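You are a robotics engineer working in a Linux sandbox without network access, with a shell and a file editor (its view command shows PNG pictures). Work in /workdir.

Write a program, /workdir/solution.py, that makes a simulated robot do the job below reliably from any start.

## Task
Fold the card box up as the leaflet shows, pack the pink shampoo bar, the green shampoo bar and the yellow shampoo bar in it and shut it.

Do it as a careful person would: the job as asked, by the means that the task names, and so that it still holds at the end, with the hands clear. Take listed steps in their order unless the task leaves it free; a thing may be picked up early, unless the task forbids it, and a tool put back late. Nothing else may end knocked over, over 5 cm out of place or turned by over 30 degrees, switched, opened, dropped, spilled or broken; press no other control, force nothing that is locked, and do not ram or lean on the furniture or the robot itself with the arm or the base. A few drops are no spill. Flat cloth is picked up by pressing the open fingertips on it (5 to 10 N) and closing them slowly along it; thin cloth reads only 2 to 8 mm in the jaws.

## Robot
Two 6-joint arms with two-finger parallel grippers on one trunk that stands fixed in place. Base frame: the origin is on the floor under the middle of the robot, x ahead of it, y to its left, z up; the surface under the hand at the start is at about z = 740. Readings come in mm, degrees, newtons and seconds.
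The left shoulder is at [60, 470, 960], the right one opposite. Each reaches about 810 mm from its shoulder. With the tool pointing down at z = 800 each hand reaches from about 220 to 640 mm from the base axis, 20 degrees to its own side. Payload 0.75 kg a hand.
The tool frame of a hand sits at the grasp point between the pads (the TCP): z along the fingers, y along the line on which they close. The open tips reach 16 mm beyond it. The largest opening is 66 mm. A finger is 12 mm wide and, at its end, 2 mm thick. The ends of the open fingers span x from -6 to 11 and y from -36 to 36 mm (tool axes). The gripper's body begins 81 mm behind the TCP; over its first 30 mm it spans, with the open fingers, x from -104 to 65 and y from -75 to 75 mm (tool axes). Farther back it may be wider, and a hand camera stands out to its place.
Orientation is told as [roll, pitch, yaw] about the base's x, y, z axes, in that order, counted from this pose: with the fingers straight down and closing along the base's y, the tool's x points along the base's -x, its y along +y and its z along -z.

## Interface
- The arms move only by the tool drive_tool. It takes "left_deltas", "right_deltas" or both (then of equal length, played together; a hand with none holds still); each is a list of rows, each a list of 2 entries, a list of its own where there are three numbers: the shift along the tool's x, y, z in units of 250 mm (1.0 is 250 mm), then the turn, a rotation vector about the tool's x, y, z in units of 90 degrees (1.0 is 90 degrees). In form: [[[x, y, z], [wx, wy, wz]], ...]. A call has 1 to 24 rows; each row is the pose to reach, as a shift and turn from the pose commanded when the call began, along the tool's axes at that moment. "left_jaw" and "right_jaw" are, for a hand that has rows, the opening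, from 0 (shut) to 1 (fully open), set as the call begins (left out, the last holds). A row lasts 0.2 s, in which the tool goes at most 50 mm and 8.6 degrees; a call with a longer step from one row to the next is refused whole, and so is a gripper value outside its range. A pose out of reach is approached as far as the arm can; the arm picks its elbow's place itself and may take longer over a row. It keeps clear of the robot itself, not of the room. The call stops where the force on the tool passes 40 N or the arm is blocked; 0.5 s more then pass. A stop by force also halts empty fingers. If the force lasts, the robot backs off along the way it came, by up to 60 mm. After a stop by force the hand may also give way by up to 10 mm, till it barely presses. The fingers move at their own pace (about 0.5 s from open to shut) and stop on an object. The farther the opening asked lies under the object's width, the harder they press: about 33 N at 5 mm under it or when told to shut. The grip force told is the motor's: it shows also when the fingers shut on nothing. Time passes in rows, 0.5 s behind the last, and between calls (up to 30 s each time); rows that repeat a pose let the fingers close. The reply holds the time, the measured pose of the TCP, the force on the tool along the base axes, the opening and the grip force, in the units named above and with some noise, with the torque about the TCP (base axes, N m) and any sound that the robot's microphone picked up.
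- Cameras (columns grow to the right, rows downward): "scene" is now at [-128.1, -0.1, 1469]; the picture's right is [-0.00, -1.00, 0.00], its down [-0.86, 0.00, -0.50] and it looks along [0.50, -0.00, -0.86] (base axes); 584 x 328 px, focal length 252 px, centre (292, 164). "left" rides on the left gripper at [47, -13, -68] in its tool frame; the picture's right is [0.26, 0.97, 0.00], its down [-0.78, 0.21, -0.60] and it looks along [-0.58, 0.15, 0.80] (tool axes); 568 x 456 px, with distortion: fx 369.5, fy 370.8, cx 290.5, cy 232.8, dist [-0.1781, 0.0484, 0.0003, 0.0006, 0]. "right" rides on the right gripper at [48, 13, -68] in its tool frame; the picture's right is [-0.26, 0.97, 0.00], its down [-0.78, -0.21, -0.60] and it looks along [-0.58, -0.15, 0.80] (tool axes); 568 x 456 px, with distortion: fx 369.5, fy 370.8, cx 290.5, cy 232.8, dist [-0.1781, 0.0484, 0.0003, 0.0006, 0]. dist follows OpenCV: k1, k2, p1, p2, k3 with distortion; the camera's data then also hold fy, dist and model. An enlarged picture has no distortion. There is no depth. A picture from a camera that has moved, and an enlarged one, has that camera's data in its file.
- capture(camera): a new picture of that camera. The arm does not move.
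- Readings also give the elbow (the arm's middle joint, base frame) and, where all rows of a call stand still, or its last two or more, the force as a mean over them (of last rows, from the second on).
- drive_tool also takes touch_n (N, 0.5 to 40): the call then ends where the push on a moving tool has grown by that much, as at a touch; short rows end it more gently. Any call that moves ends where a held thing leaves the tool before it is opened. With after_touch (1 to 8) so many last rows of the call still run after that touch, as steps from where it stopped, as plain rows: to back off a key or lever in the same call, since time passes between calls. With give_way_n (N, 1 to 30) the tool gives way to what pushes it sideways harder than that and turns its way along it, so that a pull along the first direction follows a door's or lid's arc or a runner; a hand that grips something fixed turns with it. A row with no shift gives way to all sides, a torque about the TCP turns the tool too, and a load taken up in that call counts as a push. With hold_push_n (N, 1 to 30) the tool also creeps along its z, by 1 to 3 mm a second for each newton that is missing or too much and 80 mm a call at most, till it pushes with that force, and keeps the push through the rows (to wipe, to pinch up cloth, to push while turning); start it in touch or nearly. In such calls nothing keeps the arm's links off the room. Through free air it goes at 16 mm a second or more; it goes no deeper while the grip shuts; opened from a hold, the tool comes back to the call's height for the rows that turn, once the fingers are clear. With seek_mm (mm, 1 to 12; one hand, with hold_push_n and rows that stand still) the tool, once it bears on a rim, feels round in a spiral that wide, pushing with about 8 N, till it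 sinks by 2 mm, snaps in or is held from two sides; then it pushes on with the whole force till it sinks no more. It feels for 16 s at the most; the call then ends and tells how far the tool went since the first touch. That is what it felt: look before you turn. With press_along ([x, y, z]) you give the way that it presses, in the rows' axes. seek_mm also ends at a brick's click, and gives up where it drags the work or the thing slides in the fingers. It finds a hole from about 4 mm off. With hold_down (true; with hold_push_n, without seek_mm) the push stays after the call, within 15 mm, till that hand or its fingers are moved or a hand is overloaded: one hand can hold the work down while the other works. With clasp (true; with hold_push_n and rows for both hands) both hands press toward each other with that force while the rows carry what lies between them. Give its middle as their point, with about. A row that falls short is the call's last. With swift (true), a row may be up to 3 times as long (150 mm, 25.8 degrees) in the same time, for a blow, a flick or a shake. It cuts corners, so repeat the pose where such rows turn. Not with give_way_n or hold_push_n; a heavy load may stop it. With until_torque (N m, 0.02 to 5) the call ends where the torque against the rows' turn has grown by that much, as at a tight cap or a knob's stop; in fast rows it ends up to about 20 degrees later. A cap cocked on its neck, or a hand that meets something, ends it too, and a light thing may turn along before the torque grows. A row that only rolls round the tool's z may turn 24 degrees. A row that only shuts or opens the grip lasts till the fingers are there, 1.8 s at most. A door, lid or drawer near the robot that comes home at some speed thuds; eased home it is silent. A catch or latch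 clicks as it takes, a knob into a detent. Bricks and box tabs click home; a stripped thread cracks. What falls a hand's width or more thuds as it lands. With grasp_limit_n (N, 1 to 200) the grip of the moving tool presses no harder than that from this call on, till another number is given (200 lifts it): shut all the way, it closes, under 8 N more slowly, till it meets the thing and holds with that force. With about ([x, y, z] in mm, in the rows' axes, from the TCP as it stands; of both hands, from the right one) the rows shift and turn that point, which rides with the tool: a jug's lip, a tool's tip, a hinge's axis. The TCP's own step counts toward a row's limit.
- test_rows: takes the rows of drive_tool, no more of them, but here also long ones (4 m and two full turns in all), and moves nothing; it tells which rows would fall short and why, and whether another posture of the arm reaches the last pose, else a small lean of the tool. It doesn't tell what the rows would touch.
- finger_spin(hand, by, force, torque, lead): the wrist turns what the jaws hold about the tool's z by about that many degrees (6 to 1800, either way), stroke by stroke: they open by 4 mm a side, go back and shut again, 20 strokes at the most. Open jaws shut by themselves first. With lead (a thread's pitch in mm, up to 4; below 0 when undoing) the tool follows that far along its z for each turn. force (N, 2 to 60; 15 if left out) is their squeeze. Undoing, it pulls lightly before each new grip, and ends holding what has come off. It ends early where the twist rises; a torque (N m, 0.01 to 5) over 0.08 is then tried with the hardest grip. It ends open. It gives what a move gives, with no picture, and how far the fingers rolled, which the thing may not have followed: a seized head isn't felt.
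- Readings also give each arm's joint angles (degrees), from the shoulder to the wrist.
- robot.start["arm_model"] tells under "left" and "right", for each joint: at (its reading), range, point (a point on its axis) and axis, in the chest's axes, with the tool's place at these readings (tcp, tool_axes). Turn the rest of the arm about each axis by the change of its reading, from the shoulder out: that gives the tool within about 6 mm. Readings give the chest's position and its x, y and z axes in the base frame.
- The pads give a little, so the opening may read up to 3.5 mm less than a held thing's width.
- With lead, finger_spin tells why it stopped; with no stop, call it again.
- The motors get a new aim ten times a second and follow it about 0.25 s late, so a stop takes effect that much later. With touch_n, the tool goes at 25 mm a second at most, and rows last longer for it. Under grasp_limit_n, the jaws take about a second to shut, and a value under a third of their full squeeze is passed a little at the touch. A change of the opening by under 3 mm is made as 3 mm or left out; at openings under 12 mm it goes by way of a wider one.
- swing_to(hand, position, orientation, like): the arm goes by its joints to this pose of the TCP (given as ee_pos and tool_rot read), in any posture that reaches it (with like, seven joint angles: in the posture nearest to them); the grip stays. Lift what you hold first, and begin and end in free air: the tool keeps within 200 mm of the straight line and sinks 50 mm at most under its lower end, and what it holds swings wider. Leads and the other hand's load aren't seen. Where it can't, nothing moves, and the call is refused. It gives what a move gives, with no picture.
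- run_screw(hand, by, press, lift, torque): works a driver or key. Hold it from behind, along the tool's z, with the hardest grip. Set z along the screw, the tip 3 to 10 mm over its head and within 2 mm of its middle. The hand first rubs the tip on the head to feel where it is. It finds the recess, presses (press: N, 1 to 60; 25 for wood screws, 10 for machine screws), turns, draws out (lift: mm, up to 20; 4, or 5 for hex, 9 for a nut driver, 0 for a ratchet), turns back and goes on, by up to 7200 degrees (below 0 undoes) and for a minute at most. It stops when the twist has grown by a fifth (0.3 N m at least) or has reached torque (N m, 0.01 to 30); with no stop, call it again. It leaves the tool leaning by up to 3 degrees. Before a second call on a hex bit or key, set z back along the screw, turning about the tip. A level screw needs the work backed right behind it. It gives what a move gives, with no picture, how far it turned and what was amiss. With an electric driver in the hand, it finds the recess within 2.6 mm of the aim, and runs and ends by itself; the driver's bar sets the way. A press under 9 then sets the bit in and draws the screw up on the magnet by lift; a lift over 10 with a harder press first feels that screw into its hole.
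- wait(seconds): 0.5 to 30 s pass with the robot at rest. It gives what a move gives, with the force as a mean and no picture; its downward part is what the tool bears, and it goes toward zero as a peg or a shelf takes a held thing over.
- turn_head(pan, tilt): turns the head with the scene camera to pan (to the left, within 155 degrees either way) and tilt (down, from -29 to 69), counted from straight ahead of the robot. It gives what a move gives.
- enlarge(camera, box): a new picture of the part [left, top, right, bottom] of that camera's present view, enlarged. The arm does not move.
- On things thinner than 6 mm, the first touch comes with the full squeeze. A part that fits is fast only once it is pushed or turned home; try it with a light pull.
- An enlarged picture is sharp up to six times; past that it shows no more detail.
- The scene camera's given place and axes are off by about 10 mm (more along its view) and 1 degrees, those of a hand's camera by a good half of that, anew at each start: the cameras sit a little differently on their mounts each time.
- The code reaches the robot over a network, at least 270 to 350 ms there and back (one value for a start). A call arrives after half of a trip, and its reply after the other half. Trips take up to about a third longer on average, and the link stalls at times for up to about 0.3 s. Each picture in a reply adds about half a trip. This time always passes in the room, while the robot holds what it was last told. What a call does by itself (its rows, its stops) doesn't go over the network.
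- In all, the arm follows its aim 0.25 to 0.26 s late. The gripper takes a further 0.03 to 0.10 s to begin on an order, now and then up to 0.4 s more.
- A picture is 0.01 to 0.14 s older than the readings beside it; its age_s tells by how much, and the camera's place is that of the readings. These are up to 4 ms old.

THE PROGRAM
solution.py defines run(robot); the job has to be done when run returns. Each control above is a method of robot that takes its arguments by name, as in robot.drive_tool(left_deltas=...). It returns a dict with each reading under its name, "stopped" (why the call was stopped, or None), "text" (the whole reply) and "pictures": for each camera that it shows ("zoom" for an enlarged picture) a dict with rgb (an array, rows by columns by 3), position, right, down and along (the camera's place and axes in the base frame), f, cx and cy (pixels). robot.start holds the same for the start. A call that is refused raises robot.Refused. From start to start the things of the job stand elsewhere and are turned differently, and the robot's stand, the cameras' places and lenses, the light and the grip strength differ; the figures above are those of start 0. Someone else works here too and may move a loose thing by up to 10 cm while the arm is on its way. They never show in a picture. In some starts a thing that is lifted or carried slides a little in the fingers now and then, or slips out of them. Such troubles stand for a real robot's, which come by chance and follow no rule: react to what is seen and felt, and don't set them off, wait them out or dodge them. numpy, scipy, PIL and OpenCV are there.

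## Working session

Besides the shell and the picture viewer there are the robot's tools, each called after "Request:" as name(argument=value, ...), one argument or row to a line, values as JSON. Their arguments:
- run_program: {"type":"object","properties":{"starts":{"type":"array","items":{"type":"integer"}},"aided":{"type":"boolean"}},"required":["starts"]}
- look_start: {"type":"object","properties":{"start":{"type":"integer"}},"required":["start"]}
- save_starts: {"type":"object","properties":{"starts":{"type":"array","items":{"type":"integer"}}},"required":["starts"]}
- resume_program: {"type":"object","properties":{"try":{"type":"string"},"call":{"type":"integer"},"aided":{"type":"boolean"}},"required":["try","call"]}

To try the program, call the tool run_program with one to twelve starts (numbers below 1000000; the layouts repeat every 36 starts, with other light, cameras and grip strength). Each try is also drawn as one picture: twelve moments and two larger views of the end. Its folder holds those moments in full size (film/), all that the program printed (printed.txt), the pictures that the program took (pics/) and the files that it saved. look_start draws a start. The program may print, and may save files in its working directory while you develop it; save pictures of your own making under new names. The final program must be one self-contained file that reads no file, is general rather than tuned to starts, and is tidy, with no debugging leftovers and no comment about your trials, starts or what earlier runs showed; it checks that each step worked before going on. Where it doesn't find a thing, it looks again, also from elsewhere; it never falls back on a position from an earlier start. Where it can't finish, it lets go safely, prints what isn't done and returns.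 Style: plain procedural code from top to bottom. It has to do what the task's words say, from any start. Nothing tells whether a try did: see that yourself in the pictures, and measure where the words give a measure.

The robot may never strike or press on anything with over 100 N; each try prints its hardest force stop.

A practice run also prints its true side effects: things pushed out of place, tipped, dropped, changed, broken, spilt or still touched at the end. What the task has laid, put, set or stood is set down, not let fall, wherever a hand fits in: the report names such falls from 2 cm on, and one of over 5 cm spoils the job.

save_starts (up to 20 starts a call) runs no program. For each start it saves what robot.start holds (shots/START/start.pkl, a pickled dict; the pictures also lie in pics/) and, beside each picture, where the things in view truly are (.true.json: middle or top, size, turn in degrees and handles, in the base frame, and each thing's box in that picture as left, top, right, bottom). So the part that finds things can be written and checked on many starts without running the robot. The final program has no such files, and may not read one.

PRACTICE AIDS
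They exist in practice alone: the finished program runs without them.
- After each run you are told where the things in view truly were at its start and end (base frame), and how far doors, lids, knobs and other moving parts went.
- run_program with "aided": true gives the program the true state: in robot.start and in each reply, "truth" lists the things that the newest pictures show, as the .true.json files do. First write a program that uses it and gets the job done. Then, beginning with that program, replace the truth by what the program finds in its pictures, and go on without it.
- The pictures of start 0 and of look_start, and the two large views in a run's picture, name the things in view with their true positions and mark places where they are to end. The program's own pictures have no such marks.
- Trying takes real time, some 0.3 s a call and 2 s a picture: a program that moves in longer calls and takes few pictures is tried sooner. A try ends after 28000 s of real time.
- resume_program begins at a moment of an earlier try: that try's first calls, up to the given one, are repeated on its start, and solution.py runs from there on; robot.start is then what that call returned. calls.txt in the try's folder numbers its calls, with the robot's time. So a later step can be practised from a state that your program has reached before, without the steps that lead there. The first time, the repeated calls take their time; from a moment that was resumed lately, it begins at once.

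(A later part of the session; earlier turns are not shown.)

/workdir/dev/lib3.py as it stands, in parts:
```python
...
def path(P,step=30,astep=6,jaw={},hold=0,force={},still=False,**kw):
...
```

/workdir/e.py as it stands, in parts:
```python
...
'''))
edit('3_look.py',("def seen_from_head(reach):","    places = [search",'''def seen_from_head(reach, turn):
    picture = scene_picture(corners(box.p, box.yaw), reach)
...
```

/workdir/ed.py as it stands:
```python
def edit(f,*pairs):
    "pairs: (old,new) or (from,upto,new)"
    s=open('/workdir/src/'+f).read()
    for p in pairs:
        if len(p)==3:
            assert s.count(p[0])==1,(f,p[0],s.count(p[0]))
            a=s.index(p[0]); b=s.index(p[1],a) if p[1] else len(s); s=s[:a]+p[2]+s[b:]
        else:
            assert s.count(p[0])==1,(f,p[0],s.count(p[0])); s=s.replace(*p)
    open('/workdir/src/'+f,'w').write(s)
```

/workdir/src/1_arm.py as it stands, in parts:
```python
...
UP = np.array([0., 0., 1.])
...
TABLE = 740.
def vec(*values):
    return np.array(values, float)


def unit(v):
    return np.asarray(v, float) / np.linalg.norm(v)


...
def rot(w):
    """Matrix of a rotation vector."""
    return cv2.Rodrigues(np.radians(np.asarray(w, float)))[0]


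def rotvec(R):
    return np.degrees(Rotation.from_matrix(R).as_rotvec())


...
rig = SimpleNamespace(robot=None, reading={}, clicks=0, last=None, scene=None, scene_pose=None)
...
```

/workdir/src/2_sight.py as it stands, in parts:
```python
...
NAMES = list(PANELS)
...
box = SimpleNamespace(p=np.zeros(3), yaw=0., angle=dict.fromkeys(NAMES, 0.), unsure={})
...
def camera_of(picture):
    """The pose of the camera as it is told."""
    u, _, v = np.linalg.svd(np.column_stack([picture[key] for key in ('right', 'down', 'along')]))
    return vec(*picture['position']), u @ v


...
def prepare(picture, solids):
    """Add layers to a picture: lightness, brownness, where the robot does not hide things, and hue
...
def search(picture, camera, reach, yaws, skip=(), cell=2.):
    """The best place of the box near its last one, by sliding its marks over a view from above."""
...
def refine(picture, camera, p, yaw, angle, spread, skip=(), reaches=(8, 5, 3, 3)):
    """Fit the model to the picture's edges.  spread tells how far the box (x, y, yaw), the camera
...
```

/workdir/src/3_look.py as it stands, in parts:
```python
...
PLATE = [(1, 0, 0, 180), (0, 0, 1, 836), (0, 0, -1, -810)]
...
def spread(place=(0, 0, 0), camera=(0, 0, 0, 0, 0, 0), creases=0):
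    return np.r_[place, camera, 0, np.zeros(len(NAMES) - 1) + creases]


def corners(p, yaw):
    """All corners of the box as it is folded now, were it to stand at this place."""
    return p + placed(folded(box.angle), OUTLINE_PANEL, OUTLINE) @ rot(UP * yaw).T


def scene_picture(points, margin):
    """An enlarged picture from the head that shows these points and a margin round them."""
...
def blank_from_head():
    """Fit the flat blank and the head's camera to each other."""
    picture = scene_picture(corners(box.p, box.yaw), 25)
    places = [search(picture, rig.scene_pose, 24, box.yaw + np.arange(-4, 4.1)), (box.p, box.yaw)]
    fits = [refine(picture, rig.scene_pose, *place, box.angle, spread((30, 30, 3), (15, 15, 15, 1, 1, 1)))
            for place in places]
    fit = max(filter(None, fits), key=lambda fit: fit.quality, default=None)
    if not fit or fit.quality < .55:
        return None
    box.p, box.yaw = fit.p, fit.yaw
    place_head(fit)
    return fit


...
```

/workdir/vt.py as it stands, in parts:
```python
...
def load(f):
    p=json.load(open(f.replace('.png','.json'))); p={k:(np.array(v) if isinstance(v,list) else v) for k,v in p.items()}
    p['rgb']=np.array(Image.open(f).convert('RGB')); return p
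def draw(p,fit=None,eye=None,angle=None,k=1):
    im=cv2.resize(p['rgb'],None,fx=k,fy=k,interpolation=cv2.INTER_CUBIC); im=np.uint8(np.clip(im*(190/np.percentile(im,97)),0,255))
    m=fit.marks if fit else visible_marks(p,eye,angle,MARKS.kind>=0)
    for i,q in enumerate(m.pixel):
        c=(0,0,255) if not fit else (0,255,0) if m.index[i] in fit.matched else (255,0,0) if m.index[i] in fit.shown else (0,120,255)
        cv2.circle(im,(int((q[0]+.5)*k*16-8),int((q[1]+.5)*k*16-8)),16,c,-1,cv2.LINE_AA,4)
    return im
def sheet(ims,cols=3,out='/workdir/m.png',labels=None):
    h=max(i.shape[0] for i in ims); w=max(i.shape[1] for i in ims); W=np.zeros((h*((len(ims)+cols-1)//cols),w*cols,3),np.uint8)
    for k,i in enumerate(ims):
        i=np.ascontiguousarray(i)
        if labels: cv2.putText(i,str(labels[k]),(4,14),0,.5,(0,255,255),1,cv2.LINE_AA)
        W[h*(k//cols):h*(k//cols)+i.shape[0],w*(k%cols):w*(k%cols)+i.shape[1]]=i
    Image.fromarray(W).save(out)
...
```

```bash
cd /workdir; cat src/1_arm.py
```

```text
"""Fold the card box as its leaflet shows, pack the three shampoo bars in it and shut it.

Lengths are in mm, angles in degrees and forces in newtons.  A pose is (position, rotation matrix).
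The box frame lies in the middle of the base on the table: u runs along the front wall, v toward
the lid and z up.
"""
import itertools
import warnings
from types import SimpleNamespace

import cv2
import numpy as np
from scipy.optimize import least_squares
from scipy.spatial.transform import Rotation


class Trouble(Exception):
    """A step did not go as planned."""


# ---------------------------------------------------------------- vectors and rotations

UP = np.array([0., 0., 1.])
DOWN = np.diag([-1., 1., -1.])
TABLE = 740.


def vec(*values):
    return np.array(values, float)


def unit(v):
    return np.asarray(v, float) / np.linalg.norm(v)


def sin(a):
    return np.sin(np.radians(a))


def cos(a):
    return np.cos(np.radians(a))


def heading(d):
    return np.degrees(np.arctan2(d[1], d[0]))


def wrap(a):
    return (a + 180) % 360 - 180


def rot(w):
    """Matrix of a rotation vector."""
    return cv2.Rodrigues(np.radians(np.asarray(w, float)))[0]


def rotvec(R):
    return np.degrees(Rotation.from_matrix(R).as_rotvec())


def axes(z, y):
    """Tool axes with the fingers along z, closing as nearly along y as can be."""
    z = unit(z)
    y = unit(y - z * (y @ z))
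    return np.column_stack([np.cross(y, z), y, z])


def between(a, b, step, turn):
    """Evenly spaced poses that lead from a to b."""
    w = rotvec(b[1] @ a[1].T)
    n = int(np.ceil(max(np.linalg.norm(b[0] - a[0]) / step, np.linalg.norm(w) / turn, 1e-6)))
    return [(a[0] + (b[0] - a[0]) * k / n, rot(w * k / n) @ a[1]) for k in range(1, n + 1)]


# ---------------------------------------------------------------- arm model

HANDS = ('left', 'right')
SIGN = {'left': 1, 'right': -1}
SHOULDER = {hand: vec(60, 470 * SIGN[hand], 960) for hand in HANDS}
PARK = {hand: SHOULDER[hand] + (250, 0, 70) for hand in HANDS}
JOINT_LOW = vec(-175, -104, 2, -175, -105, -175)
JOINT_HIGH = vec(175, 70, 178, 175, 126, 175)
FRICTION = vec(.22, .75, .55, .25, .22, .3)
STIFFNESS = vec(80, 200, 240, 55, 110, 20)
LAST_LINK = np.array([[0, 0, 1.], [0, 1, 0], [-1, 0, 0]])
TIP = 16.
OPEN = 66.


def forward(hand, q):
    """Pose of the TCP, and a point on each joint's axis with its direction."""
    s = SIGN[hand]
    joint_axes = np.array([[0, 0, -s], [0, 1, 0], [0, 1, 0], [-s, 0, 0], [0, 1, 0], [-s, 0, 0]])
    links = [SHOULDER[hand], (0, 0, 0), (59.55, 0, 300), (0, 0, 0), (300, 0, 0), (0, 0, 0)]
    p, R, points, directions = np.zeros(3), np.eye(3), [], []
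    for link, axis, angle in zip(links, joint_axes, q - vec(0, 0, 90, 0, 0, 0)):
        p = p + R @ link
        points.append(p)
        directions.append(R @ axis)
        R = R @ rot(axis * angle)
    return p + R[:, 0] * 199.7, R @ LAST_LINK, np.array(points), np.array(directions)


def inverse(hand, p, R):
    """Joint angles with the wrist bent down, or None where the arm is too short."""
    s = SIGN[hand]
    wrist = p - R[:, 2] * 199.7 - SHOULDER[hand]
    upper, d = np.hypot(59.55, 300), np.linalg.norm(wrist)
    if not 60 < d < upper + 299.5:
        return None
    swing, rise = heading(wrist), np.degrees(np.arcsin(wrist[2] / d))
    high = rise + np.degrees(np.arccos((upper ** 2 + d * d - 9e4) / (2 * upper * d)))
    low = rise - np.degrees(np.arccos((9e4 + d * d - upper ** 2) / (600 * d)))
    rest = (rot(UP * swing) @ rot((0, -low, 0))).T @ R @ LAST_LINK.T
    a, b, c = Rotation.from_matrix(rest).as_euler('XYX', degrees=True)
    return vec(-s * swing, 78.773 - high, 11.227 + high - low, -s * a, b, -s * c)


def nearest_joints(hand, p, R, q):
    """Joint angles for a pose, found from a posture close to it."""
    for _ in range(25):
        at, facing, points, directions = forward(hand, q)
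        error = np.r_[p - at, 200 * np.radians(rotvec(R @ facing.T))]
        if np.abs(error).max() < .02:
            break
        J = np.vstack([np.cross(directions, at - points).T, 200 * directions.T])
        q = q + np.degrees(np.linalg.solve(J.T @ J + 25 * np.eye(6), J.T @ error))
    return q


def leeway(hand, p, R):
    """Degrees left to the nearest joint limit; below zero where the pose is out of reach."""
    q = inverse(hand, p, R)
    if q is None:
        return -99.
    return min((q - arms[hand].offset - JOINT_LOW).min(), (JOINT_HIGH + arms[hand].offset - q).min())


def comfortable(hand, p, R):
    """Whether a pose is well within reach, with a bent wrist and the gripper clear of the robot's plate."""
    q = inverse(hand, p, R)
    body = p + np.array([(0, 75, -96), (0, -75, -96), (65, 0, -81), (-65, 0, -81), (0, 48, -35), (0, -48, -35)]) @ R.T
    return (q is not None and np.all((q > JOINT_LOW + 3)[:5] & (q < JOINT_HIGH - 3)[:5]) and q[4] > 13
            and np.all((body[:, 0] > 188) | (body[:, 2] > 880))
            and all(np.linalg.norm(p[:2] - at[:2]) > 25 or abs(p[2] - at[2]) > 80 for at in arms[hand].barred))


def lead(hand, q, way, push):
    """How far the soft joints' command must lead them: for weight, friction and a push of the tips."""
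    p, R, points, directions = forward(hand, q)

    def torque(at, force):
        return np.cross(directions, (at - points) / 1000) @ force

    elbow, wrist, gripper = (torque(at, -9.81 * UP) for at in (points[2], points[4], p - R @ (15, 0, 110)))
    sag = (vec(0, .144, 0, 0, 0, 0) * elbow + vec(0, .072, .09, 0, 0, 0) * wrist
           + vec(0, .104, .13, .585, .052, 0) * gripper)
    return FRICTION * way - sag + np.degrees(torque(p + TIP * R[:, 2], push) / STIFFNESS)


# ---------------------------------------------------------------- readings and motion

rig = SimpleNamespace(robot=None, reading={}, clicks=0, last=None, scene=None, scene_pose=None)
arms = {hand: SimpleNamespace(offset=np.zeros(6), mount=np.zeros(6), sent=None, aim=None, q=None,
                              way=np.zeros(6), stopped=False, barred=[]) for hand in HANDS}
NO_PUSH = np.zeros(3)


def call(control, **arguments):
    """Use one of the robot's controls and keep what it reads."""
    try:
        reply = getattr(rig.robot, control)(**arguments)
    except rig.robot.Refused as refusal:
        raise Trouble(f'{control} was refused: {refusal}') from None
    rig.reading.update(reply)
    rig.clicks += sum(line.count('click') for line in reply['text'].splitlines() if 'heard' in line)
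    return reply


def read_pose(hand):
    turned = Rotation.from_euler('xyz', rig.reading[hand + '_tool_rot'], degrees=True)
    return vec(*rig.reading[hand + '_ee_pos']), turned.as_matrix() @ DOWN


def read_joints(hand):
    return nearest_joints(hand, *read_pose(hand), np.delete(rig.reading[hand + '_joint angles'], 2))


def pose(hand):
    """Where the TCP truly is, after calibration."""
    return forward(hand, read_joints(hand) + arms[hand].offset)[:2]


def width(hand):
    return rig.reading[hand + '_width']


def fingertip(hand, side=0):
    p, R = pose(hand)
    return p + R @ (0, side * width(hand) / 2, TIP)


def tips_at(point, R, side=0, opening=0):
    """The pose that puts one fingertip (side 1 or -1), or the middle between both, on a point."""
    return point - R @ (0, side * opening / 2, TIP), R


def restart(hand, sent):
    """Go on from where the hand is now."""
    arm = arms[hand]
    arm.sent, arm.aim, arm.q, arm.way = sent, pose(hand), read_joints(hand) + arm.offset, np.zeros(6)


def settle(hand):
    """Send a known pose, since rows count from the last one sent.  Only for a hand in free air."""
    p, R = read_pose(hand)
    p = p + 15 * UP
    angles = Rotation.from_matrix(R @ DOWN).as_euler('xyz', degrees=True)
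    call('swing_to', hand=hand, position=p.tolist(), orientation=angles.tolist())
    arms[hand].stopped = False
    restart(hand, (p, R))


def plan_rows(hand, path, push, step, turn, still):
    """The commands that lead the true TCP along a path, each with the state that it leaves."""
    arm = arms[hand]
    sent, aim, q, way, rows = arm.sent, arm.aim, arm.q, arm.way, []
    for point in path:
        for aim in between(aim, point, step, turn):
            if leeway(hand, *aim) <= 0:
                raise Trouble(f'the {hand} hand does not reach {aim[0].round()}')
            goal = inverse(hand, *aim)
            if goal[4] < 12 or abs(goal[3] - q[3]) > 60:
                goal = nearest_joints(hand, *aim, q)
            way = way / 2 if still else np.clip(way + (goal - q) * 4, -1, 1)
            q = goal
            ahead = lead(hand, q, way, point[2] if len(point) > 2 else push)
            for sent in between(sent, forward(hand, q - arm.offset + ahead), 48, 8.4):
                rows.append((sent, aim, q, way))
    return rows


def send(hand, poses, **options):
    """Command up to 24 poses.  Returns why the call was stopped, if it was; the commands of both
    hands are then their measured poses."""
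    p, R = arms[hand].sent
    options[hand + '_deltas'] = [[((at - p) @ R / 250).tolist(), (rotvec(R.T @ facing) / 90).tolist()]
                                 for at, facing in poses]
    reply = call('drive_tool', **options)
    arms[hand].sent = poses[-1]
    stopped = reply['stopped'] or next((key for key in reply if 'out of reach' in key), None)
    for each in HANDS if stopped else ():
        p, R = read_pose(each)
        arms[each].sent, arms[each].stopped = (p + 2 * UP, R), True
    return stopped


def drive(hand, path, jaw=None, push=NO_PUSH, hold=0, step=30, turn=6, still=False, **options):
    """Move through poses; a third entry of a pose, or push, is the force that the tips exert."""
    arm, other, rig.last = arms[hand], HANDS[hand == 'left'], hand
    rows = plan_rows(hand, path, push, step, turn, still)
    rows += rows[-1:] * hold
    if jaw is not None:
        options[hand + '_jaw'] = float(np.clip(jaw / OPEN, 0, 1))
    while rows:
        holding = arms[other].sent
        stopped = send(hand, [sent for sent, *_ in rows[:24]], **options)
        if not stopped:
            _, arm.aim, arm.q, arm.way = rows[:24][-1]
            rows = rows[24:]
        elif 'left the tool' in stopped:
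            # Sprung card that eases in the jaws ends a call as a lost load would; the path goes on.
            if not parked(other):
                send(other, between(arms[other].sent, holding, 4, 2))
            done = max(1, int(stopped.split('row ')[1].split()[0]) - 1)
            last = rows[done - 1]
            rows = [(sent, *last[1:]) for sent in between(arm.sent, last[0], 48, 8.4)] + rows[done:]
        else:
            if 'out of reach' in stopped:
                arm.barred.append(rows[:24][-1][1][0])
            for each in HANDS:
                restart(each, arms[each].sent)
            raise Trouble(f'the {hand} hand was stopped: {stopped}')


def go(hand, goal, **options):
    drive(hand, [goal], **options)


def grip(hand, opening, rows=3, **options):
    go(hand, arms[hand].aim, jaw=opening, hold=rows - 1, **options)


def within_reach(hand, p, R):
    """A pose, drawn toward the shoulder as far as need be."""
    inward = unit((SHOULDER[hand] - p) * (1, 1, 0))
    return next((p + inward * d for d in range(0, 100, 4) if leeway(hand, p + inward * d, R) > .5), p), R


def rise(hand, by):
    go(hand, within_reach(hand, pose(hand)[0] + by * UP, arms[hand].aim[1]))


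def press(hand, goal, force):
    """Land on something and build the push up gently."""
    p, R = goal
    ramp = [(p, R, -UP * f) for f in np.linspace(0, force, 6)[1:]]
    drive(hand, [(p + 1.5 * UP, R)] + ramp, hold=1, still=True)


def travel(hand, goal, **options):
    """A long move by the joints that never sinks under its lower end."""
    if leeway(hand, *goal) <= 0:
        raise Trouble(f'the {hand} hand does not reach {goal[0].round()}')
    if arms[hand].stopped and parked(hand):
        settle(hand)
    start, end = arms[hand].q, inverse(hand, *goal)
    poses = [forward(hand, q)[:2] for q in np.linspace(start, end, int(np.abs(end - start).max() / 3) + 2)]
    floor = min(poses[0][0][2], goal[0][2])
    poses = [(vec(p[0], p[1], max(p[2], floor)), R) for p, R in poses]
    path = poses[:1]
    for here, ahead in zip(poses[1:], poses[2:]):
        if len(between(path[-1], ahead, 38, 7.2)) > 1:
            path.append(here)
    drive(hand, path[1:] + poses[-1:], step=40, turn=7.5, **options)


def parked(hand):
    return np.linalg.norm(arms[hand].aim[0] - PARK[hand]) < 30


def park(hand):
    """Wait high in front of the shoulder, clear of the other hand and of the head's view."""
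    if arms[hand].aim[0][2] < TABLE + 150:
        travel(hand, forward(hand, arms[hand].q - vec(0, 14, 0, 0, 0, 0))[:2])
    if not parked(hand):
        travel(hand, (PARK[hand], DOWN), jaw=OPEN, grasp_limit_n=200)
```

```bash
cd /workdir; export OMP_NUM_THREADS=1 OPENBLAS_NUM_THREADS=1; cat > t40.py <<'E'
"first head fit of every run, offline"
from vt import *
import vt
def pics(run):
    F=sorted((f for f in glob.glob(run+'/pics/*.png') if '/000_' not in f),key=lambda f:int(os.path.basename(f).split('_')[0]))
    if len(F)<30 or 'scene' not in F[0] or 'zoom' not in F[1] or 'zoom' not in F[2]: return None
    after=next((f for f in F[3:] if 'zoom' in f),None)
    return F[0],F[1],F[2],after
def head(run):
    P=pics(run)
    if not P: return None
    it=iter(P[1:])
    def call(control,**a):
        if control=='capture': return {'pictures':{'scene':load(P[0])}}
        if control=='enlarge': return {'pictures':{'zoom':load(next(it))}}
    vt.call=call; box.angle=dict.fromkeys(NAMES,0.)
    rig.scene=load(P[0]); rig.scene_pose=told=camera_of(rig.scene)
    box.p=vec(380,-130,TABLE)
    picture=vt.scene_picture(box.p+np.array([(0,250,0),(0,-300,0)]),260)
    box.p,box.yaw=search(picture,rig.scene_pose,260,np.arange(0,360,3.),cell=4.)
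    first=(box.p,box.yaw); out=[]
    for k in range(2):
        f=vt.blank_from_head()
        out.append(f and (round(f.quality,2),len(f.shown),(rig.scene_pose[0]-told[0]).round(),rotvec(rig.scene_pose[1]@told[1].T).round(1)))
    return first,out
if __name__=='__main__':
  seen=set()
  for r in sorted(sum((glob.glob(f'runs/{a}*') for a in sys.argv[1:]),[]),reverse=True):
    s=r.split('start')[1]
    if s in seen: continue
    t=time.time(); h=head(r)
    if not h: continue
    seen.add(s)
    print(r[5:].ljust(13),h[0][0][:2].round(),int(h[0][1]),*[' '.join(map(str,o)) if o else 'NONE' for o in h[1]],'%.1fs'%(time.time()-t),sep=' | ',flush=True)
E
timeout 560 python3 t40.py 109 102 092
```

```text
109_start231  | [456. -82.] | 210 | 0.94 235 [ 1. -2. -2.] [ 0.7  0.1 -0.1] | 0.95 235 [ 1. -2. -2.] [ 0.7  0.1 -0.1] | 1.7s
109_start230  | [ 368. -182.] | 165 | 0.94 180 [ -2.   0. -14.] [-0.3 -0.9  0. ] | 0.87 193 [ -2.   0. -13.] [-0.3 -0.9  0. ] | 1.6s
109_start229  | [ 360. -150.] | 150 | 0.94 160 [  2.   0. -12.] [-0.2 -0.  -0. ] | 0.93 157 [  2.   0. -13.] [-0.2 -0.   0. ] | 1.6s
109_start228  | [ 380. -166.] | 336 | 0.75 196 [8. 1. 4.] [-0.8  2.2  0.2] | 0.84 184 [  7.   2. -22.] [-1.2  0.9  0.2] | 1.5s
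109_start227  | [424. -50.] | 198 | 0.95 235 [-1.  0.  3.] [-0.1 -0.   0. ] | 0.94 235 [-1.  0.  4.] [-0.1  0.   0. ] | 1.5s
109_start226  | [ 324. -134.] | 192 | 0.95 180 [-3.  3.  8.] [-0.8 -0.5  0.1] | 0.94 182 [-4.  3.  7.] [-0.8 -0.6  0.1] | 1.5s
109_start225  | [ 348. -170.] | 177 | 0.94 151 [ 6. -2. -5.] [0.4 1.2 0. ] | 0.94 151 [ 6. -3. -5.] [0.4 1.3 0. ] | 1.5s
109_start224  | [408.  18.] | 171 | 0.94 236 [-1.  2. -9.] [-0.6 -0.5 -0. ] | 0.88 236 [-1.  2. -9.] [-0.6 -0.5 -0. ] | 1.5s
109_start223  | [ 328. -190.] | 159 | 0.59 149 [ -5.   3. -10.] [-1.3 -1.2  0.1] | 0.59 154 [-11.   7. -37.] [-2.5 -3.5  0.1] | 1.5s
109_start222  | [300. -74.] | 147 | 0.94 130 [ -0.  -0. -15.] [-0.  -0.6  0. ] | 0.94 129 [ -0.  -0. -16.] [-0.1 -0.7  0. ] | 1.5s
109_start221  | [ 364. -242.] | 213 | 0.91 187 [3. 1. 0.] [-0.4  0.8  0. ] | 0.9 187 [3. 1. 0.] [-0.5  0.9  0. ] | 1.5s
109_start220  | [412. -78.] | 201 | 0.92 235 [ 1. -0. -3.] [-0.1  0.1 -0. ] | 0.91 235 [ 1. -0. -2.] [-0.1  0.1 -0. ] | 1.5s
102_start204  | [ 344. -186.] | 180 | 0.94 172 [-0.  1.  3.] [-0.1 -0.  -0. ] | 0.94 176 [-1.  1.  2.] [-0.2 -0.1 -0. ] | 1.6s
102_start203  | [ 332. -218.] | 159 | 0.92 149 [ -2.  -3. -12.] [ 1.  -1.1 -0. ] | 0.94 152 [ -2.  -3. -11.] [ 1.1 -1.1 -0. ] | 1.6s
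102_start201  | [368. -82.] | 153 | 0.95 176 [-2. -3.  2.] [ 1.  -0.6 -0. ] | 0.93 176 [-2. -3.  2.] [ 1.  -0.6  0. ] | 1.6s
102_start200  | [344. -26.] | 219 | 0.93 182 [  4.   1. -16.] [-0.8  0.4 -0.1] | 0.91 178 [  4.   1. -15.] [-0.7  0.4 -0.1] | 1.6s
102_start198  | [ 340. -110.] | 165 | 0.95 154 [-4. -0. -1.] [ 0.3 -1.  -0. ] | 0.95 166 [-4. -0. -2.] [ 0.2 -1.1 -0. ] | 1.6s
102_start196  | [ 396. -126.] | 168 | 0.85 230 [-2.  0.  2.] [-0.1 -0.4 -0. ] | 0.82 231 [-2.  0.  3.] [-0.  -0.4 -0. ] | 1.6s
102_start194  | [ 396. -178.] | 165 | 0.83 207 [  2.   0. -10.] [-0.4  0.4  0.1] | 0.82 206 [  2.   1. -10.] [-0.5  0.4  0.1] | 1.7s
102_start190  | [ 320. -146.] | 192 | 0.95 170 [-3.  0.  6.] [ 0.2 -0.5 -0. ] | 0.94 180 [-3.  0.  5.] [ 0.2 -0.5  0. ] | 1.6s
102_start189  | [ 312. -190.] | 174 | 0.93 141 [  1.  -1. -13.] [ 0.3 -0.3 -0. ] | 0.94 141 [  1.  -1. -13.] [ 0.2 -0.3 -0. ] | 1.6s
102_start188  | [404.  26.] | 171 | 0.95 236 [  1.   1. -12.] [-0.5 -0.  -0. ] | 0.91 236 [  1.   1. -10.] [-0.5  0.1 -0. ] | 1.6s
102_start186  | [292. -70.] | 147 | 0.94 126 [  2.   0. -24.] [-0.2 -0.4  0. ] | 0.94 125 [  2.   1. -25.] [-0.3 -0.5  0. ] | 1.6s
102_start184  | [424. -70.] | 201 | 0.92 235 [ 2.  1. -9.] [-0.6  0.3  0.1] | 0.91 235 [ 2.  1. -9.] [-0.5  0.3  0.1] | 1.6s
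092_start111  | [ 384. -102.] | 156 | 0.89 182 [ 1. -1.  1.] [ 0.4  0.3 -0. ] | 0.9 181 [ 1. -1.  0.] [ 0.4  0.3 -0. ] | 1.7s
092_start110  | [ 364. -106.] | 186 | 0.95 194 [ 1.  4. 10.] [-1.5  0.7  0.1] | 0.94 194 [ 1.  4. 10.] [-1.5  0.7  0.1] | 1.6s
092_start109  | [ 332. -170.] | 177 | 0.95 156 [-0.  1.  0.] [-0.2 -0.1  0. ] | 0.95 157 [-0.  1. -0.] [-0.2 -0.1  0. ] | 1.6s
092_start108  | [376. -86.] | 183 | 0.94 235 [ 0. -1. -8.] [ 0.3 -0.2  0. ] | 0.93 215 [ 0. -1. -8.] [ 0.3 -0.2  0. ] | 1.6s
092_start107  | [312. -50.] | 159 | 0.93 138 [  1.   1. -18.] [-0.2 -0.4 -0. ] | 0.93 138 [  1.   1. -18.] [-0.3 -0.5 -0. ] | 1.6s
092_start106  | [ 404. -114.] | 201 | 0.91 230 [  1.  -4. -20.] [ 1.  -0.5 -0.1] | 0.92 228 [  1.  -4. -21.] [ 1.  -0.6 -0.1] | 1.6s
092_start105  | [ 428. -174.] | 159 | 0.9 230 [-1. -1.  6.] [0.6 0.  0. ] | 0.9 231 [-1. -1.  6.] [ 0.5 -0.   0. ] | 1.6s
092_start104  | [ 304. -246.] | 180 | 0.95 141 [ 1. -3. -1.] [0.6 0.2 0. ] | 0.95 140 [ 1. -3. -1.] [0.7 0.2 0. ] | 1.6s
092_start103  | [ 336. -170.] | 183 | 0.93 150 [  6.  -6. -20.] [1.1 0.7 0.1] | 0.94 145 [  6.  -6. -19.] [1.1 0.8 0.1] | 1.6s
092_start102  | [ 280. -114.] | 144 | 0.92 124 [-2. -1. -6.] [ 0.3 -0.9 -0. ] | 0.93 126 [-3. -1. -7.] [ 0.4 -1.  -0. ] | 1.6s
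092_start101  | [ 376. -214.] | 192 | 0.95 222 [-5.  2. 17.] [-0.2 -0.5 -0. ] | 0.95 233 [-5.  2. 17.] [-0.2 -0.5 -0. ] | 1.6s
092_start100  | [ 456. -122.] | 180 | 0.91 235 [ 2. -0. -6.] [-0.   0.4 -0. ] | 0.91 235 [ 2. -0. -6.] [-0.   0.4 -0. ] | 1.6s
```

```bash
cd /workdir; export OMP_NUM_THREADS=1 OPENBLAS_NUM_THREADS=1; cat > t41.py <<'E'
from t40 import *
ims=[]
for run in sys.argv[1:]:
    P=pics('runs/'+run); box.angle=dict.fromkeys(NAMES,0.)
    rig.scene=load(P[0]); told=rig.scene_pose=camera_of(rig.scene); box.p=vec(380,-130,TABLE)
    box.p,box.yaw=search(prepare(load(P[1]),[(told,PLATE)]),told,260,np.arange(0,360,3.),cell=4.)
    picture=prepare(load(P[2]),[(told,PLATE)]); best=None
    for d in (0,-15,15,-30,30,-45,45):
        cam=(told[0]+d*unit(box.p-told[0]),told[1])
        place=search(picture,cam,24,box.yaw+np.arange(-4,4.1))
        for reaches in ((8,5,3,3),(14,10,6,4,3,3)):
            f=refine(picture,cam,*place,box.angle,spread((30,30,3),(15,15,15,1,1,1)),reaches=reaches)
            R=rot(UP*f.yaw); print(run,d,len(reaches),'%.2f'%f.quality,f.p.round(),round(f.yaw,1),(f.p+R@f.eye[0]-told[0]).round(),rotvec(R@f.eye[1]@told[1].T).round(1))
            if d==0 and len(reaches)==4: ims.append(draw(picture,f))
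            if not best or f.quality>best.quality: best=f
    ims.append(draw(picture,best))
sheet(ims,2)
E
python3 t41.py 109_start223 109_start228
```

```text
109_start223 0 4 0.59 [ 344. -204.  740.] 159.9 [ -5.   3. -10.] [-1.3 -1.2  0.1]
109_start223 0 6 0.95 [ 356. -204.  740.] 159.8 [-7.  3. 39.] [-0.9  0.   0. ]
109_start223 -15 4 0.95 [ 351. -201.  740.] 159.7 [-12.   7.  39.] [-0.9  0.  -0. ]
109_start223 -15 6 0.95 [ 351. -201.  740.] 159.7 [-12.   7.  39.] [-0.9  0.  -0. ]
109_start223 15 4 0.59 [ 351. -208.  740.] 160.0 [  1.   1. -13.] [-1.5 -1.4  0. ]
109_start223 15 6 0.95 [ 362. -207.  740.] 159.8 [-2.  1. 39.] [-0.9  0.   0. ]
109_start223 -30 4 0.95 [ 345. -198.  740.] 159.8 [-18.  10.  39.] [-0.9  0.  -0. ]
109_start223 -30 6 0.95 [ 345. -198.  740.] 159.8 [-18.  10.  39.] [-0.9  0.  -0. ]
109_start223 30 4 0.57 [ 356. -211.  740.] 159.7 [  6.  -2. -19.] [-1.4 -1.6 -0.1]
109_start223 30 6 0.63 [ 379. -222.  740.] 159.9 [  1.   1. -32.] [-2.4 -3.3 -0.1]
109_start223 -45 4 0.95 [ 339. -195.  740.] 159.8 [-23.  13.  39.] [-0.9  0.1  0. ]
109_start223 -45 6 0.95 [ 339. -195.  740.] 159.8 [-23.  13.  39.] [-0.9  0.   0. ]
109_start223 45 4 0.49 [ 359. -212.  740.] 159.5 [ 13.  -5. -41.] [-1.4 -2.4 -0.1]
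109_start223 45 6 0.63 [ 385. -225.  740.] 159.9 [  6.  -2. -34.] [-2.4 -3.4 -0.1]
109_start228 0 4 0.75 [ 348. -170.  740.] 335.7 [8. 2. 5.] [-0.8  2.2  0.2]
109_start228 0 6 0.81 [ 354. -175.  740.] 335.7 [  6.   3. -22.] [-1.2  0.8  0.2]
109_start228 -15 4 0.60 [ 330. -150.  740.] 335.3 [ 3.  1. 47.] [0.6 4.3 0. ]
109_start228 -15 6 0.81 [ 346. -172.  740.] 335.6 [ -1.   7. -22.] [-1.2  0.8  0.2]
109_start228 15 4 0.81 [ 359. -179.  740.] 335.5 [ 12.   0. -22.] [-1.2  0.8  0.1]
109_start228 15 6 0.81 [ 359. -179.  740.] 335.5 [ 12.   0. -22.] [-1.2  0.8  0.1]
109_start228 -30 4 0.33 [ 350. -157.  740.] 335.3 [-11.   7.  48.] [-0.7  2.5  0.1]
109_start228 -30 6 0.54 [ 319. -130.  740.] 334.7 [-3.  0. 71.] [ 1.9  5.4 -0. ]
109_start228 30 4 0.81 [ 366. -182.  740.] 335.5 [ 19.  -3. -22.] [-1.2  0.8  0.1]
109_start228 30 6 0.81 [ 366. -182.  740.] 335.5 [ 19.  -3. -22.] [-1.2  0.8  0.1]
109_start228 -45 4 0.21 [ 357. -147.  740.] 335.4 [-20.   9.  59.] [-0.3  2.1  0.1]
109_start228 -45 6 0.45 [329. -91. 740.] 332.4 [-13.  -5.  67.] [ 4.7  4.2 -0.1]
109_start228 45 4 0.81 [ 373. -184.  740.] 335.5 [ 26.  -5. -22.] [-1.2  0.8  0.1]
109_start228 45 6 0.81 [ 373. -184.  740.] 335.5 [ 26.  -5. -22.] [-1.2  0.8  0.1]
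```

```bash
cd /workdir; export OMP_NUM_THREADS=1 OPENBLAS_NUM_THREADS=1; python3 - <<'E'
from ed import edit
edit('3_look.py',('''    """Fit the flat blank and the head's camera to each other."""
    picture = scene_picture(corners(box.p, box.yaw), 25)
    places = [search(picture, rig.scene_pose, 24, box.yaw + np.arange(-4, 4.1)), (box.p, box.yaw)]
    fits = [refine(picture, rig.scene_pose, *place, box.angle, spread((30, 30, 3), (15, 15, 15, 1, 1, 1)))
            for place in places]
    fit = max(filter(None, fits), key=lambda fit: fit.quality, default=None)
    if not fit or fit.quality < .55:
        return None
''','''    """Fit the flat blank and the head's camera to each other, from several distances along its view."""
    picture = scene_picture(corners(box.p, box.yaw), 35)
    (at, facing), fit = rig.scene_pose, None
    for farther in (0, 20, -20, 40, -40):
        camera = (at + farther * unit(at - box.p), facing)
        place = search(picture, camera, 24, box.yaw + np.arange(-4, 4.1))
        trial = refine(picture, camera, *place, box.angle, spread((30, 30, 3), (15, 15, 15, 1, 1, 1)))
        if trial and trial.quality > (fit.quality + .02 if fit else .62):
            fit = trial
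    if not fit:
        return None
'''))
E
cat t37.py; cat mv.py | head -40; python3 t37.py 110_start227; timeout 500 python3 t40.py 109 102 092 0[5-8] | awk -F'|' '{print $1,$4,$5,$6}' | sort -k2 -n | head -20
```

```text
"first strokes: width after closing and outcome"
from vt import *
import collections
W={1:'side',2:'side',4:'hook',6:'wing-',7:'wing+',8:'flap'}; S=collections.defaultdict(list)
for r in sorted(sum((glob.glob(f'runs/{a}*/log.pkl') for a in sys.argv[1:]),[])):
    L=pickle.load(open(r,'rb')); out={}; prev=None; M=[]
    for e in L:
        if e['kind']=='step': k=e['k']
        if e['kind']=='move': M.append((k,e))
    for i,(k,e) in enumerate(M[:-2]):
        if e['who'].startswith('feel_level') and M[i+1][1]['who'].startswith('stroke'):
            c,t=M[i+1][1],M[i+2][1]
            d=max([t['now'][n]-c['now'][n] for n in t['now'] if n in c['now']]+[0])
            def tips(e):
                p,R=forward('right',e['read']+e['offset'])[:2]; return sorted((p+R@(0,s*e['w']/2,TIP))[2]-TABLE for s in(1,-1))
            out.setdefault(k,[]).append('%.0f%s'%(c['w'],'+' if d>12 else '-')); S[W[k]].append((c['w'],d>12,np.diff(tips(c))[0],np.linalg.norm(c['F']),c['f']))
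    print(r[5:-8].replace('start',''),' | '.join('%s %s'%(W[k],' '.join(v)) for k,v in out.items()))
for k,v in S.items():
    v=np.array(v); print(k,len(v),'ok %.2f'%v[:,1].mean())
A=np.vstack([np.array(v) for v in S.values()])
for lo in range(48,66,2):
    m=(A[:,0]>=lo)&(A[:,0]<lo+2)
    if m.any(): print(lo,m.sum(),A[m,1:].mean(0).round(2))
"mv.py RUN n0 n1 [names]: moves with tip place in the true box frame"
from vt import *
SN={'front':'F','top':'T','inner':'I','back':'B','lid':'L','flap':'P'}
for s in (1,-1): SN.update({(k,s):v+'+-'[s<0] for k,v in (('side','s'),('wing','w'),('front ear','f'),('back ear','b'))})
L=pickle.load(open(sorted(glob.glob(f'runs/{sys.argv[1]}*'),key=len)[0]+'/log.pkl','rb')); a,b=map(int,sys.argv[2:4]); want=sys.argv[4:]
for e in L:
    if e['kind']=='move' and a<=e['n']<=b:
        p,R=forward(e['hand'],e['read']+e['offset'])[:2]; B=rot(UP*e['est'][1]); tip=(p+TIP*R[:,2]-e['est'][0])@B; err=(p-e['aim'][0])@B
        s='%d %s %-16s tip %4.0f %4.0f %5.1f err %3.0f %3.0f %4.1f w %4.1f f %2.0f'%(e['n'],e['hand'][0],e['who'].split(':')[0][:11]+':'+e['who'].split(':')[-1],*tip,*err,e['w'],e['f'])
        for n in NAMES[1:]:
            if SN[n] in want: s+=' %s %.0f'%(SN[n],e['now'].get(TN[n],np.nan))
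        if 'box' in want and e['box']: s+=' box %.0f %.0f %.0f'%(*((vec(*e['box']['centre'])-e['est'][0])@B)[:2],wrap(e['box']['yaw']-e['est'][1]))+' t%d'%e['box']['tilt']
        if 'bar' in want and e['bars']:
            t=min(e['bars'],key=lambda t:np.linalg.norm(t['centre']-p)); s+=' bar-tip %s tilt %s'%((((t['centre']-p-TIP*R[:,2])@B).round()),t.get('tilt'))
        print(s)
110_227 side 56- | side 54+ | hook 57+ 57+ | wing- 59- 57+ | wing+ 55+ | flap 52- 53- 52- 54- 53+ 44+
side 2 ok 0.50
hook 2 ok 1.00
wing- 2 ok 0.50
wing+ 1 ok 1.00
flap 6 ok 0.33
52 5 [ 0.4  1.6 22.8  7.4]
54 3 [ 0.3  1.9 23.2  7.2]
56 3 [ 1.   2.1 20.3  7.5]
58 1 [ 0.   2.5 19.3  7.3]
109_start228    0.81 195 [ 14.  -1. -22.] [-1.2  0.8  0.1]   0.83 193 [ 14.  -1. -23.] [-1.2  0.8  0.1]   2.7s
087_start12     0.83 190 [-3. -1. 14.] [ 0.7 -0.4 -0.1]   0.84 194 [-3. -1. 13.] [ 0.7 -0.4 -0.1]   2.7s
102_start194    0.83 207 [  2.   0. -10.] [-0.4  0.4  0.1]   0.82 206 [  2.   1. -10.] [-0.5  0.4  0.1]   2.9s
086_start16     0.85 231 [ -1.   1. -14.] [-0.5 -0.6  0. ]   0.85 232 [ -1.   1. -13.] [-0.5 -0.6  0. ]   3.1s
102_start196    0.85 230 [-2.  0.  2.] [-0.1 -0.4 -0. ]   0.82 231 [-2.  0.  3.] [-0.  -0.4 -0. ]   2.8s
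089_start25     0.87 135 [ 2. -0.  0.] [0.  0.4 0. ]   0.91 133 [ 2. -0. -0.] [0.1 0.4 0. ]   2.8s
087_start14     0.89 192 [  1.  -1. -14.] [ 0.3 -0.4  0. ]   0.87 191 [  1.  -1. -14.] [ 0.3 -0.4  0. ]   2.7s
092_start111    0.89 182 [ 1. -1.  1.] [ 0.4  0.3 -0. ]   0.9 181 [ 1. -1.  0.] [ 0.4  0.3 -0. ]   2.8s
089_start22     0.9 130 [ 1. -3. -8.] [ 0.7 -0.1 -0. ]   0.92 129 [ 1. -3. -9.] [ 0.7 -0.1 -0. ]   2.7s
092_start105    0.9 230 [-1. -1.  6.] [0.6 0.  0. ]   0.9 231 [-1. -1.  6.] [ 0.5 -0.   0. ]   2.7s
085_start3      0.91 179 [-0.  1.  4.] [-0.3  0.1 -0. ]   0.92 179 [-0.  1.  3.] [-0.4  0.1 -0. ]   2.7s
085_start4      0.91 235 [  3.  -4. -21.] [ 0.7 -0.1 -0.1]   0.91 235 [  3.  -4. -22.] [ 0.7 -0.2 -0.1]   2.7s
089_start2      0.91 194 [  3.  -0. -11.] [-0.2  0.3 -0.1]   0.91 194 [  3.   0. -11.] [-0.3  0.2 -0.1]   2.9s
089_start33     0.91 218 [ -2.  -4. -14.] [ 1.3 -1.1 -0. ]   0.94 220 [ -2.  -4. -14.] [ 1.4 -1.2 -0. ]   2.8s
089_start34     0.91 235 [  4.  -5. -13.] [ 1.   0.5 -0. ]   0.91 232 [  4.  -5. -13.] [ 1.   0.5 -0. ]   2.7s
092_start100    0.91 235 [ 2. -0. -6.] [-0.   0.4 -0. ]   0.91 235 [ 2. -0. -6.] [-0.   0.4 -0. ]   2.8s
092_start106    0.91 230 [  1.  -4. -20.] [ 1.  -0.5 -0.1]   0.92 228 [  1.  -4. -21.] [ 1.  -0.6 -0.1]   2.8s
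109_start221    0.91 187 [3. 1. 0.] [-0.4  0.8  0. ]   0.9 187 [3. 1. 0.] [-0.5  0.9  0. ]   2.8s
086_start26     0.92 205 [-2.  2.  5.] [-0.9 -0.4 -0. ]   0.91 211 [-2.  2.  5.] [-0.9 -0.4 -0. ]   2.9s
087_start30     0.92 130 [  4.   1. -13.] [-0.2  0.5 -0. ]   0.93 130 [  4.   1. -12.] [-0.2  0.5 -0. ]   2.7s
```

```bash
cd /workdir; export OMP_NUM_THREADS=1 OPENBLAS_NUM_THREADS=1; python3 t37.py 102 101 100 089 087 086 085 | tail -22; python3 mv.py 110_start227 585 690 P L B | grep -v -E "park|look_from" | head -90
```

```text
102_190 side 58+ | side 56+ | hook 56+ 56+ | wing- 57- | wing+ 55+ | flap 55+ 54+
102_194 side 56+ | side 60- 62- | hook 54+ 52+ | wing- 56- | wing+ 54+ 50+ | flap 58+
102_196 side 55+ | side 63- | hook 58+ 55+ | wing- 58- | wing+ 56+ | flap 55- 53+
102_198 side 56- | side 54- 53+ | hook 53+ 53+ | wing- 60- 57- | wing+ 54- 56- 55- 56+ | flap 56- 56+
102_200 side 58+ 56+ | hook 56+ 55+ 52+ | wing- 54- | wing+ 55- 55- 59+ | flap 54- 53+ 49+
102_201 side 56+ | side 52+ | hook 54+ 57+ | wing- 57- 59- | wing+ 54+ | flap 54+ 52+
102_203 side 57- 55- 56- 55+ | side 53- | hook 56+ 56+ | wing- 58- | wing+ 56+ | flap 55- 54+
102_204 side 58+ | side 54- 54+ | hook 58+ | wing- 55+ | wing+ 54- 56+ | flap 54+ 57+
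side 159 ok 0.64
hook 125 ok 1.00
wing- 92 ok 0.30
wing+ 91 ok 0.64
flap 125 ok 0.68
48 7 [ 1.   1.7 23.7  8.2]
50 18 [ 0.9  1.8 25.5  8.2]
52 116 [ 0.7  1.8 24.   8.2]
54 251 [ 0.7  1.9 22.6  7.9]
56 142 [ 0.7  2.  20.9  8.3]
58 31 [ 0.6  2.2 20.5  7.9]
60 6 [ 0.   3.2 25.9  7.7]
62 7 [ 0.1  3.5 27.6  8.1]
64 4 [ 0.   4.2 30.5  7.5]
585 r carry:1098       tip   97   33  99.6 err   0   1  0.1 w 29.9 f  0 B -0 L -0 P nan
586 r look:925         tip   88   18 199.4 err   0   1  0.4 w 29.9 f  0 B -0 L nan P nan
587 r look:925         tip   70  360 275.0 err   0   0  1.0 w 65.9 f  0 B -0 L -0 P 0
589 r stroke:1154      tip   -0  266  71.9 err  -0   3  0.7 w 65.9 f  0 B -0 L -0 P 0
590 r feel_level:1134  tip   -0  266   9.5 err  -0   3 -0.7 w 65.9 f  0 B -0 L -0 P 0
591 r feel_level:1135  tip    1  266   4.3 err   1   3  0.1 w 65.5 f  0 B -0 L -0 P 0
592 r feel_level:1137  tip    1  267   3.1 err   1   3 -0.0 w 65.9 f  0 B -0 L 0 P 0
593 r feel_level:1141  tip    1  266   2.1 err   1   3  0.0 w 65.6 f  0 B -0 L -0 P 0
594 r stroke:1168      tip    1  259   2.5 err   1   1  0.3 w 52.2 f  8 B -0 L -0 P 0
595 r stroke:1182      tip   -0  250  13.5 err  -0  -4 -1.0 w 37.8 f  0 B -0 L -0 P 1
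597 r stroke:1193      tip   -1  251  14.6 err  -0  -1  1.4 w 40.4 f  0 B -0 L -0 P 1
598 r stroke:1193      tip   -0  254  16.0 err  -0  -1  0.8 w 47.7 f  0 B -0 L -0 P 1
599 r stroke:1193      tip   -1  258  18.2 err  -1  -1  1.1 w 56.1 f  0 B -0 L -0 P 1
600 r stroke:1193      tip   -0  261  20.3 err  -0  -1  1.1 w 64.3 f  0 B -0 L -0 P 1
601 r stroke:1194      tip   -2  276  71.0 err  -2   2  1.0 w 66.0 f  0 B -0 L 0 P 1
602 r look:925         tip  -24  269 154.0 err   1   2 -1.0 w 66.0 f  0 B -0 L 0 P 1
603 r look:925         tip   71  361 276.7 err  -0   1  2.7 w 66.0 f  0 B -0 L 0 P 1
605 r stroke:1154      tip    0  266  70.3 err   0   3 -0.9 w 66.0 f  0 B -0 L 0 P 1
606 r feel_level:1134  tip   -0  266   8.3 err  -0   3 -1.9 w 66.0 f  0 B -0 L 0 P 1
607 r feel_level:1135  tip   -2  266   4.4 err  -2   3  0.2 w 65.6 f  0 B -0 L -0 P 1
608 r feel_level:1137  tip   -1  266   3.1 err  -1   3 -0.2 w 65.8 f  0 B -0 L -0 P 1
609 r feel_level:1141  tip   -2  266   2.0 err  -2   3 -0.1 w 65.9 f  0 B -0 L -0 P 1
610 r stroke:1168      tip   -2  260   2.2 err  -2   2 -0.1 w 53.1 f  8 B -0 L -0 P 1
611 r stroke:1182      tip   -3  250  13.6 err  -3  -4 -1.1 w 38.5 f  0 B -0 L -0 P 0
613 r stroke:1193      tip   -3  251  14.4 err  -3  -1  1.0 w 41.0 f  0 B -0 L -0 P 0
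614 r stroke:1193      tip   -3  254  16.3 err  -2  -1  0.9 w 48.5 f  0 B -0 L -0 P 0
615 r stroke:1193      tip   -3  258  18.5 err  -3  -1  1.2 w 57.2 f  0 B -0 L -0 P 0
616 r stroke:1193      tip   -3  261  20.3 err  -3  -1  1.1 w 64.7 f  0 B -0 L -0 P 0
617 r stroke:1194      tip   -0  276  69.7 err  -0   2 -0.3 w 66.0 f  0 B -0 L 0 P 0
618 r look:925         tip  -24  269 155.4 err   1   1  0.0 w 66.0 f  0 B -0 L 0 P 0
619 r look:925         tip   72  359 276.5 err  -1  -1  2.5 w 66.0 f  0 B -0 L 0 P 0
621 r stroke:1154      tip    0  266  69.4 err  -0   3 -1.8 w 66.0 f  0 B -0 L 0 P 0
622 r feel_level:1134  tip    1  266   9.4 err   1   3 -0.8 w 66.0 f  0 B -0 L 0 P 0
623 r feel_level:1135  tip    3  267   4.3 err   3   3  0.2 w 65.0 f  0 B -0 L -0 P 0
624 r feel_level:1137  tip    3  267   2.9 err   2   3 -0.2 w 66.0 f  0 B -0 L 0 P 0
625 r feel_level:1141  tip    2  266   2.1 err   2   3  0.0 w 65.7 f  0 B -0 L -0 P 0
626 r stroke:1168      tip    2  260   2.3 err   2   1  0.1 w 52.2 f  7 B -0 L -0 P 0
627 r stroke:1182      tip    1  250  13.5 err   1  -4 -0.9 w 38.2 f  0 B -0 L -0 P 1
629 r stroke:1193      tip    1  251  14.6 err   1  -1  1.3 w 40.8 f  0 B -0 L -0 P 1
630 r stroke:1193      tip    1  254  16.3 err   1  -1  1.1 w 48.1 f  0 B -0 L -0 P 1
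631 r stroke:1193      tip    1  258  18.1 err   1  -1  1.0 w 56.5 f  0 B -0 L -0 P 1
632 r stroke:1193      tip    1  261  20.4 err   1  -1  1.3 w 64.2 f  0 B -0 L -0 P 1
633 r stroke:1194      tip   -1  276  69.9 err  -1   1 -0.1 w 65.8 f  0 B -0 L 0 P 1
634 r look:925         tip  -25  269 153.0 err   0   1 -2.3 w 65.8 f  0 B -0 L 0 P 1
635 r look:925         tip   72  361 274.4 err  -1   1  0.4 w 65.8 f  0 B -0 L 0 P 1
637 r stroke:1154      tip    1  266  70.7 err   0   2 -0.5 w 65.8 f  0 B -0 L 0 P 1
638 r feel_level:1134  tip   -0  265   9.2 err  -0   2 -1.0 w 65.8 f  0 B -0 L 0 P 1
639 r feel_level:1135  tip   -2  264   4.5 err  -1   1  0.3 w 65.6 f  0 B -0 L -0 P 1
640 r feel_level:1137  tip   -1  265   3.1 err  -1   1 -0.3 w 65.5 f  0 B -0 L 0 P 1
641 r feel_level:1141  tip   -1  265   2.2 err  -1   2 -0.0 w 65.8 f  0 B -0 L -0 P 1
642 r stroke:1168      tip   -1  259   2.2 err  -1   1 -0.2 w 54.5 f  7 B -0 L -0 P 1
643 r stroke:1182      tip   -2  249  13.8 err  -2  -4 -1.3 w 39.6 f  0 B -0 L -0 P 2
645 r stroke:1193      tip   -2  251  14.8 err  -2  -0  0.9 w 42.4 f  0 B -0 L -0 P 2
646 r stroke:1193      tip   -2  254  16.9 err  -2  -0  1.1 w 49.9 f  0 B -0 L -0 P 2
647 r stroke:1193      tip   -2  257  18.6 err  -2  -1  1.1 w 57.5 f  0 B -0 L -0 P 2
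648 r stroke:1193      tip   -2  260  20.4 err  -2  -1  0.9 w 64.5 f  0 B -0 L -0 P 2
649 r stroke:1194      tip   -1  275  72.1 err  -0   2  2.1 w 66.0 f  0 B -0 L 0 P 2
650 r look:925         tip  -24  268 156.5 err   1   2  1.1 w 66.0 f  0 B -0 L 0 P 2
651 r look:925         tip   74  360 276.0 err   1  -0  2.0 w 66.0 f  0 B -0 L 0 P 2
653 r stroke:1160      tip    1  259  69.0 err   1   1 -1.6 w 66.0 f  0 B -0 L 0 P 2
654 r stroke:1161      tip    1  259   7.4 err   1   2 -2.2 w 66.0 f  0 B -0 L 0 P 2
655 r stroke:1164      tip   -1  258   3.9 err  -1   1  0.3 w 65.9 f  0 B -0 L -0 P 2
656 r stroke:1168      tip   -0  256   3.7 err  -0   1 -0.2 w 61.2 f  8 B -0 L -0 P 3
657 r stroke:1182      tip   -2  244  15.7 err  -2  -3 -0.8 w 45.3 f  0 B -0 L -0 P 2
659 r stroke:1193      tip   -1  245  16.5 err  -1  -1  0.9 w 47.3 f  0 B -0 L -0 P 2
660 r stroke:1193      tip   -2  247  18.0 err  -2  -1  1.0 w 52.9 f  0 B -0 L -0 P 2
661 r stroke:1193      tip   -2  250  19.2 err  -2  -1  0.8 w 58.4 f  0 B -0 L -0 P 2
662 r stroke:1193      tip   -1  252  20.8 err  -1  -1  1.0 w 64.3 f  0 B -0 L -0 P 2
663 r stroke:1194      tip   -1  267  71.1 err  -1   1  1.1 w 66.0 f  0 B -0 L 0 P 2
664 r look:925         tip  -25  260 156.1 err   0   1  0.4 w 66.0 f  0 B -0 L 0 P 2
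665 r look:925         tip   74  359 275.7 err   1  -1  1.7 w 66.0 f  0 B -0 L 0 P 2
667 r stroke:1160      tip    1  262  69.7 err   1   4 -0.9 w 66.0 f  0 B -0 L 0 P 2
668 r stroke:1161      tip    0  261   8.9 err   0   4 -0.7 w 66.0 f  0 B -0 L 0 P 2
669 r stroke:1164      tip    0  261   4.0 err   0   3  0.4 w 65.7 f  0 B -0 L -0 P 2
670 r stroke:1168      tip    0  257   3.8 err   0   2 -0.1 w 57.9 f  8 B -0 L -0 P 3
671 r stroke:1182      tip   -1  246  15.2 err  -1  -3 -0.6 w 43.8 f  0 B -0 L -0 P 11
673 r stroke:1193      tip   -1  248  16.2 err  -1  -1  1.0 w 46.4 f  0 B -0 L -0 P 11
674 r stroke:1193      tip   -1  250  17.7 err  -1  -2  0.9 w 51.6 f  0 B -0 L -0 P 11
675 r stroke:1193      tip   -1  252  19.1 err  -1  -1  0.9 w 58.2 f  0 B -0 L -0 P 11
676 r stroke:1193      tip   -1  255  20.7 err  -1  -1  0.9 w 64.5 f  0 B -0 L -0 P 11
677 r stroke:1194      tip   -0  270  71.0 err  -0   1  1.0 w 66.0 f  0 B -0 L 0 P 11
678 r look:925         tip  -23  263 155.7 err   2   1  0.2 w 66.0 f  0 B -0 L 0 P 11
679 r look:925         tip   71  360 276.6 err  -1  -0  2.6 w 66.0 f  0 B -0 L 0 P 11
681 r stroke:1154      tip   -0  266  71.0 err  -0   2 -0.2 w 66.0 f  0 B -0 L 0 P 11
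682 r feel_level:1134  tip    0  266   8.4 err   0   3 -1.8 w 66.0 f  0 B -0 L 0 P 11
683 r feel_level:1135  tip    0  265   4.4 err   0   2  0.2 w 65.7 f  0 B -0 L -0 P 11
684 r feel_level:1137  tip    1  265   3.0 err   1   1 -0.3 w 65.9 f  0 B -0 L -0 P 11
685 r feel_level:1141  tip    1  265   1.8 err   1   2 -0.3 w 65.9 f  0 B -0 L -0 P 11
686 r stroke:1168      tip    1  259   2.2 err   1   0 -0.0 w 53.1 f  7 B -0 L -0 P 11
687 r stroke:1182      tip   -0  252  16.0 err  -0  -1  1.3 w 46.6 f  7 B -0 L -0 P 57
```

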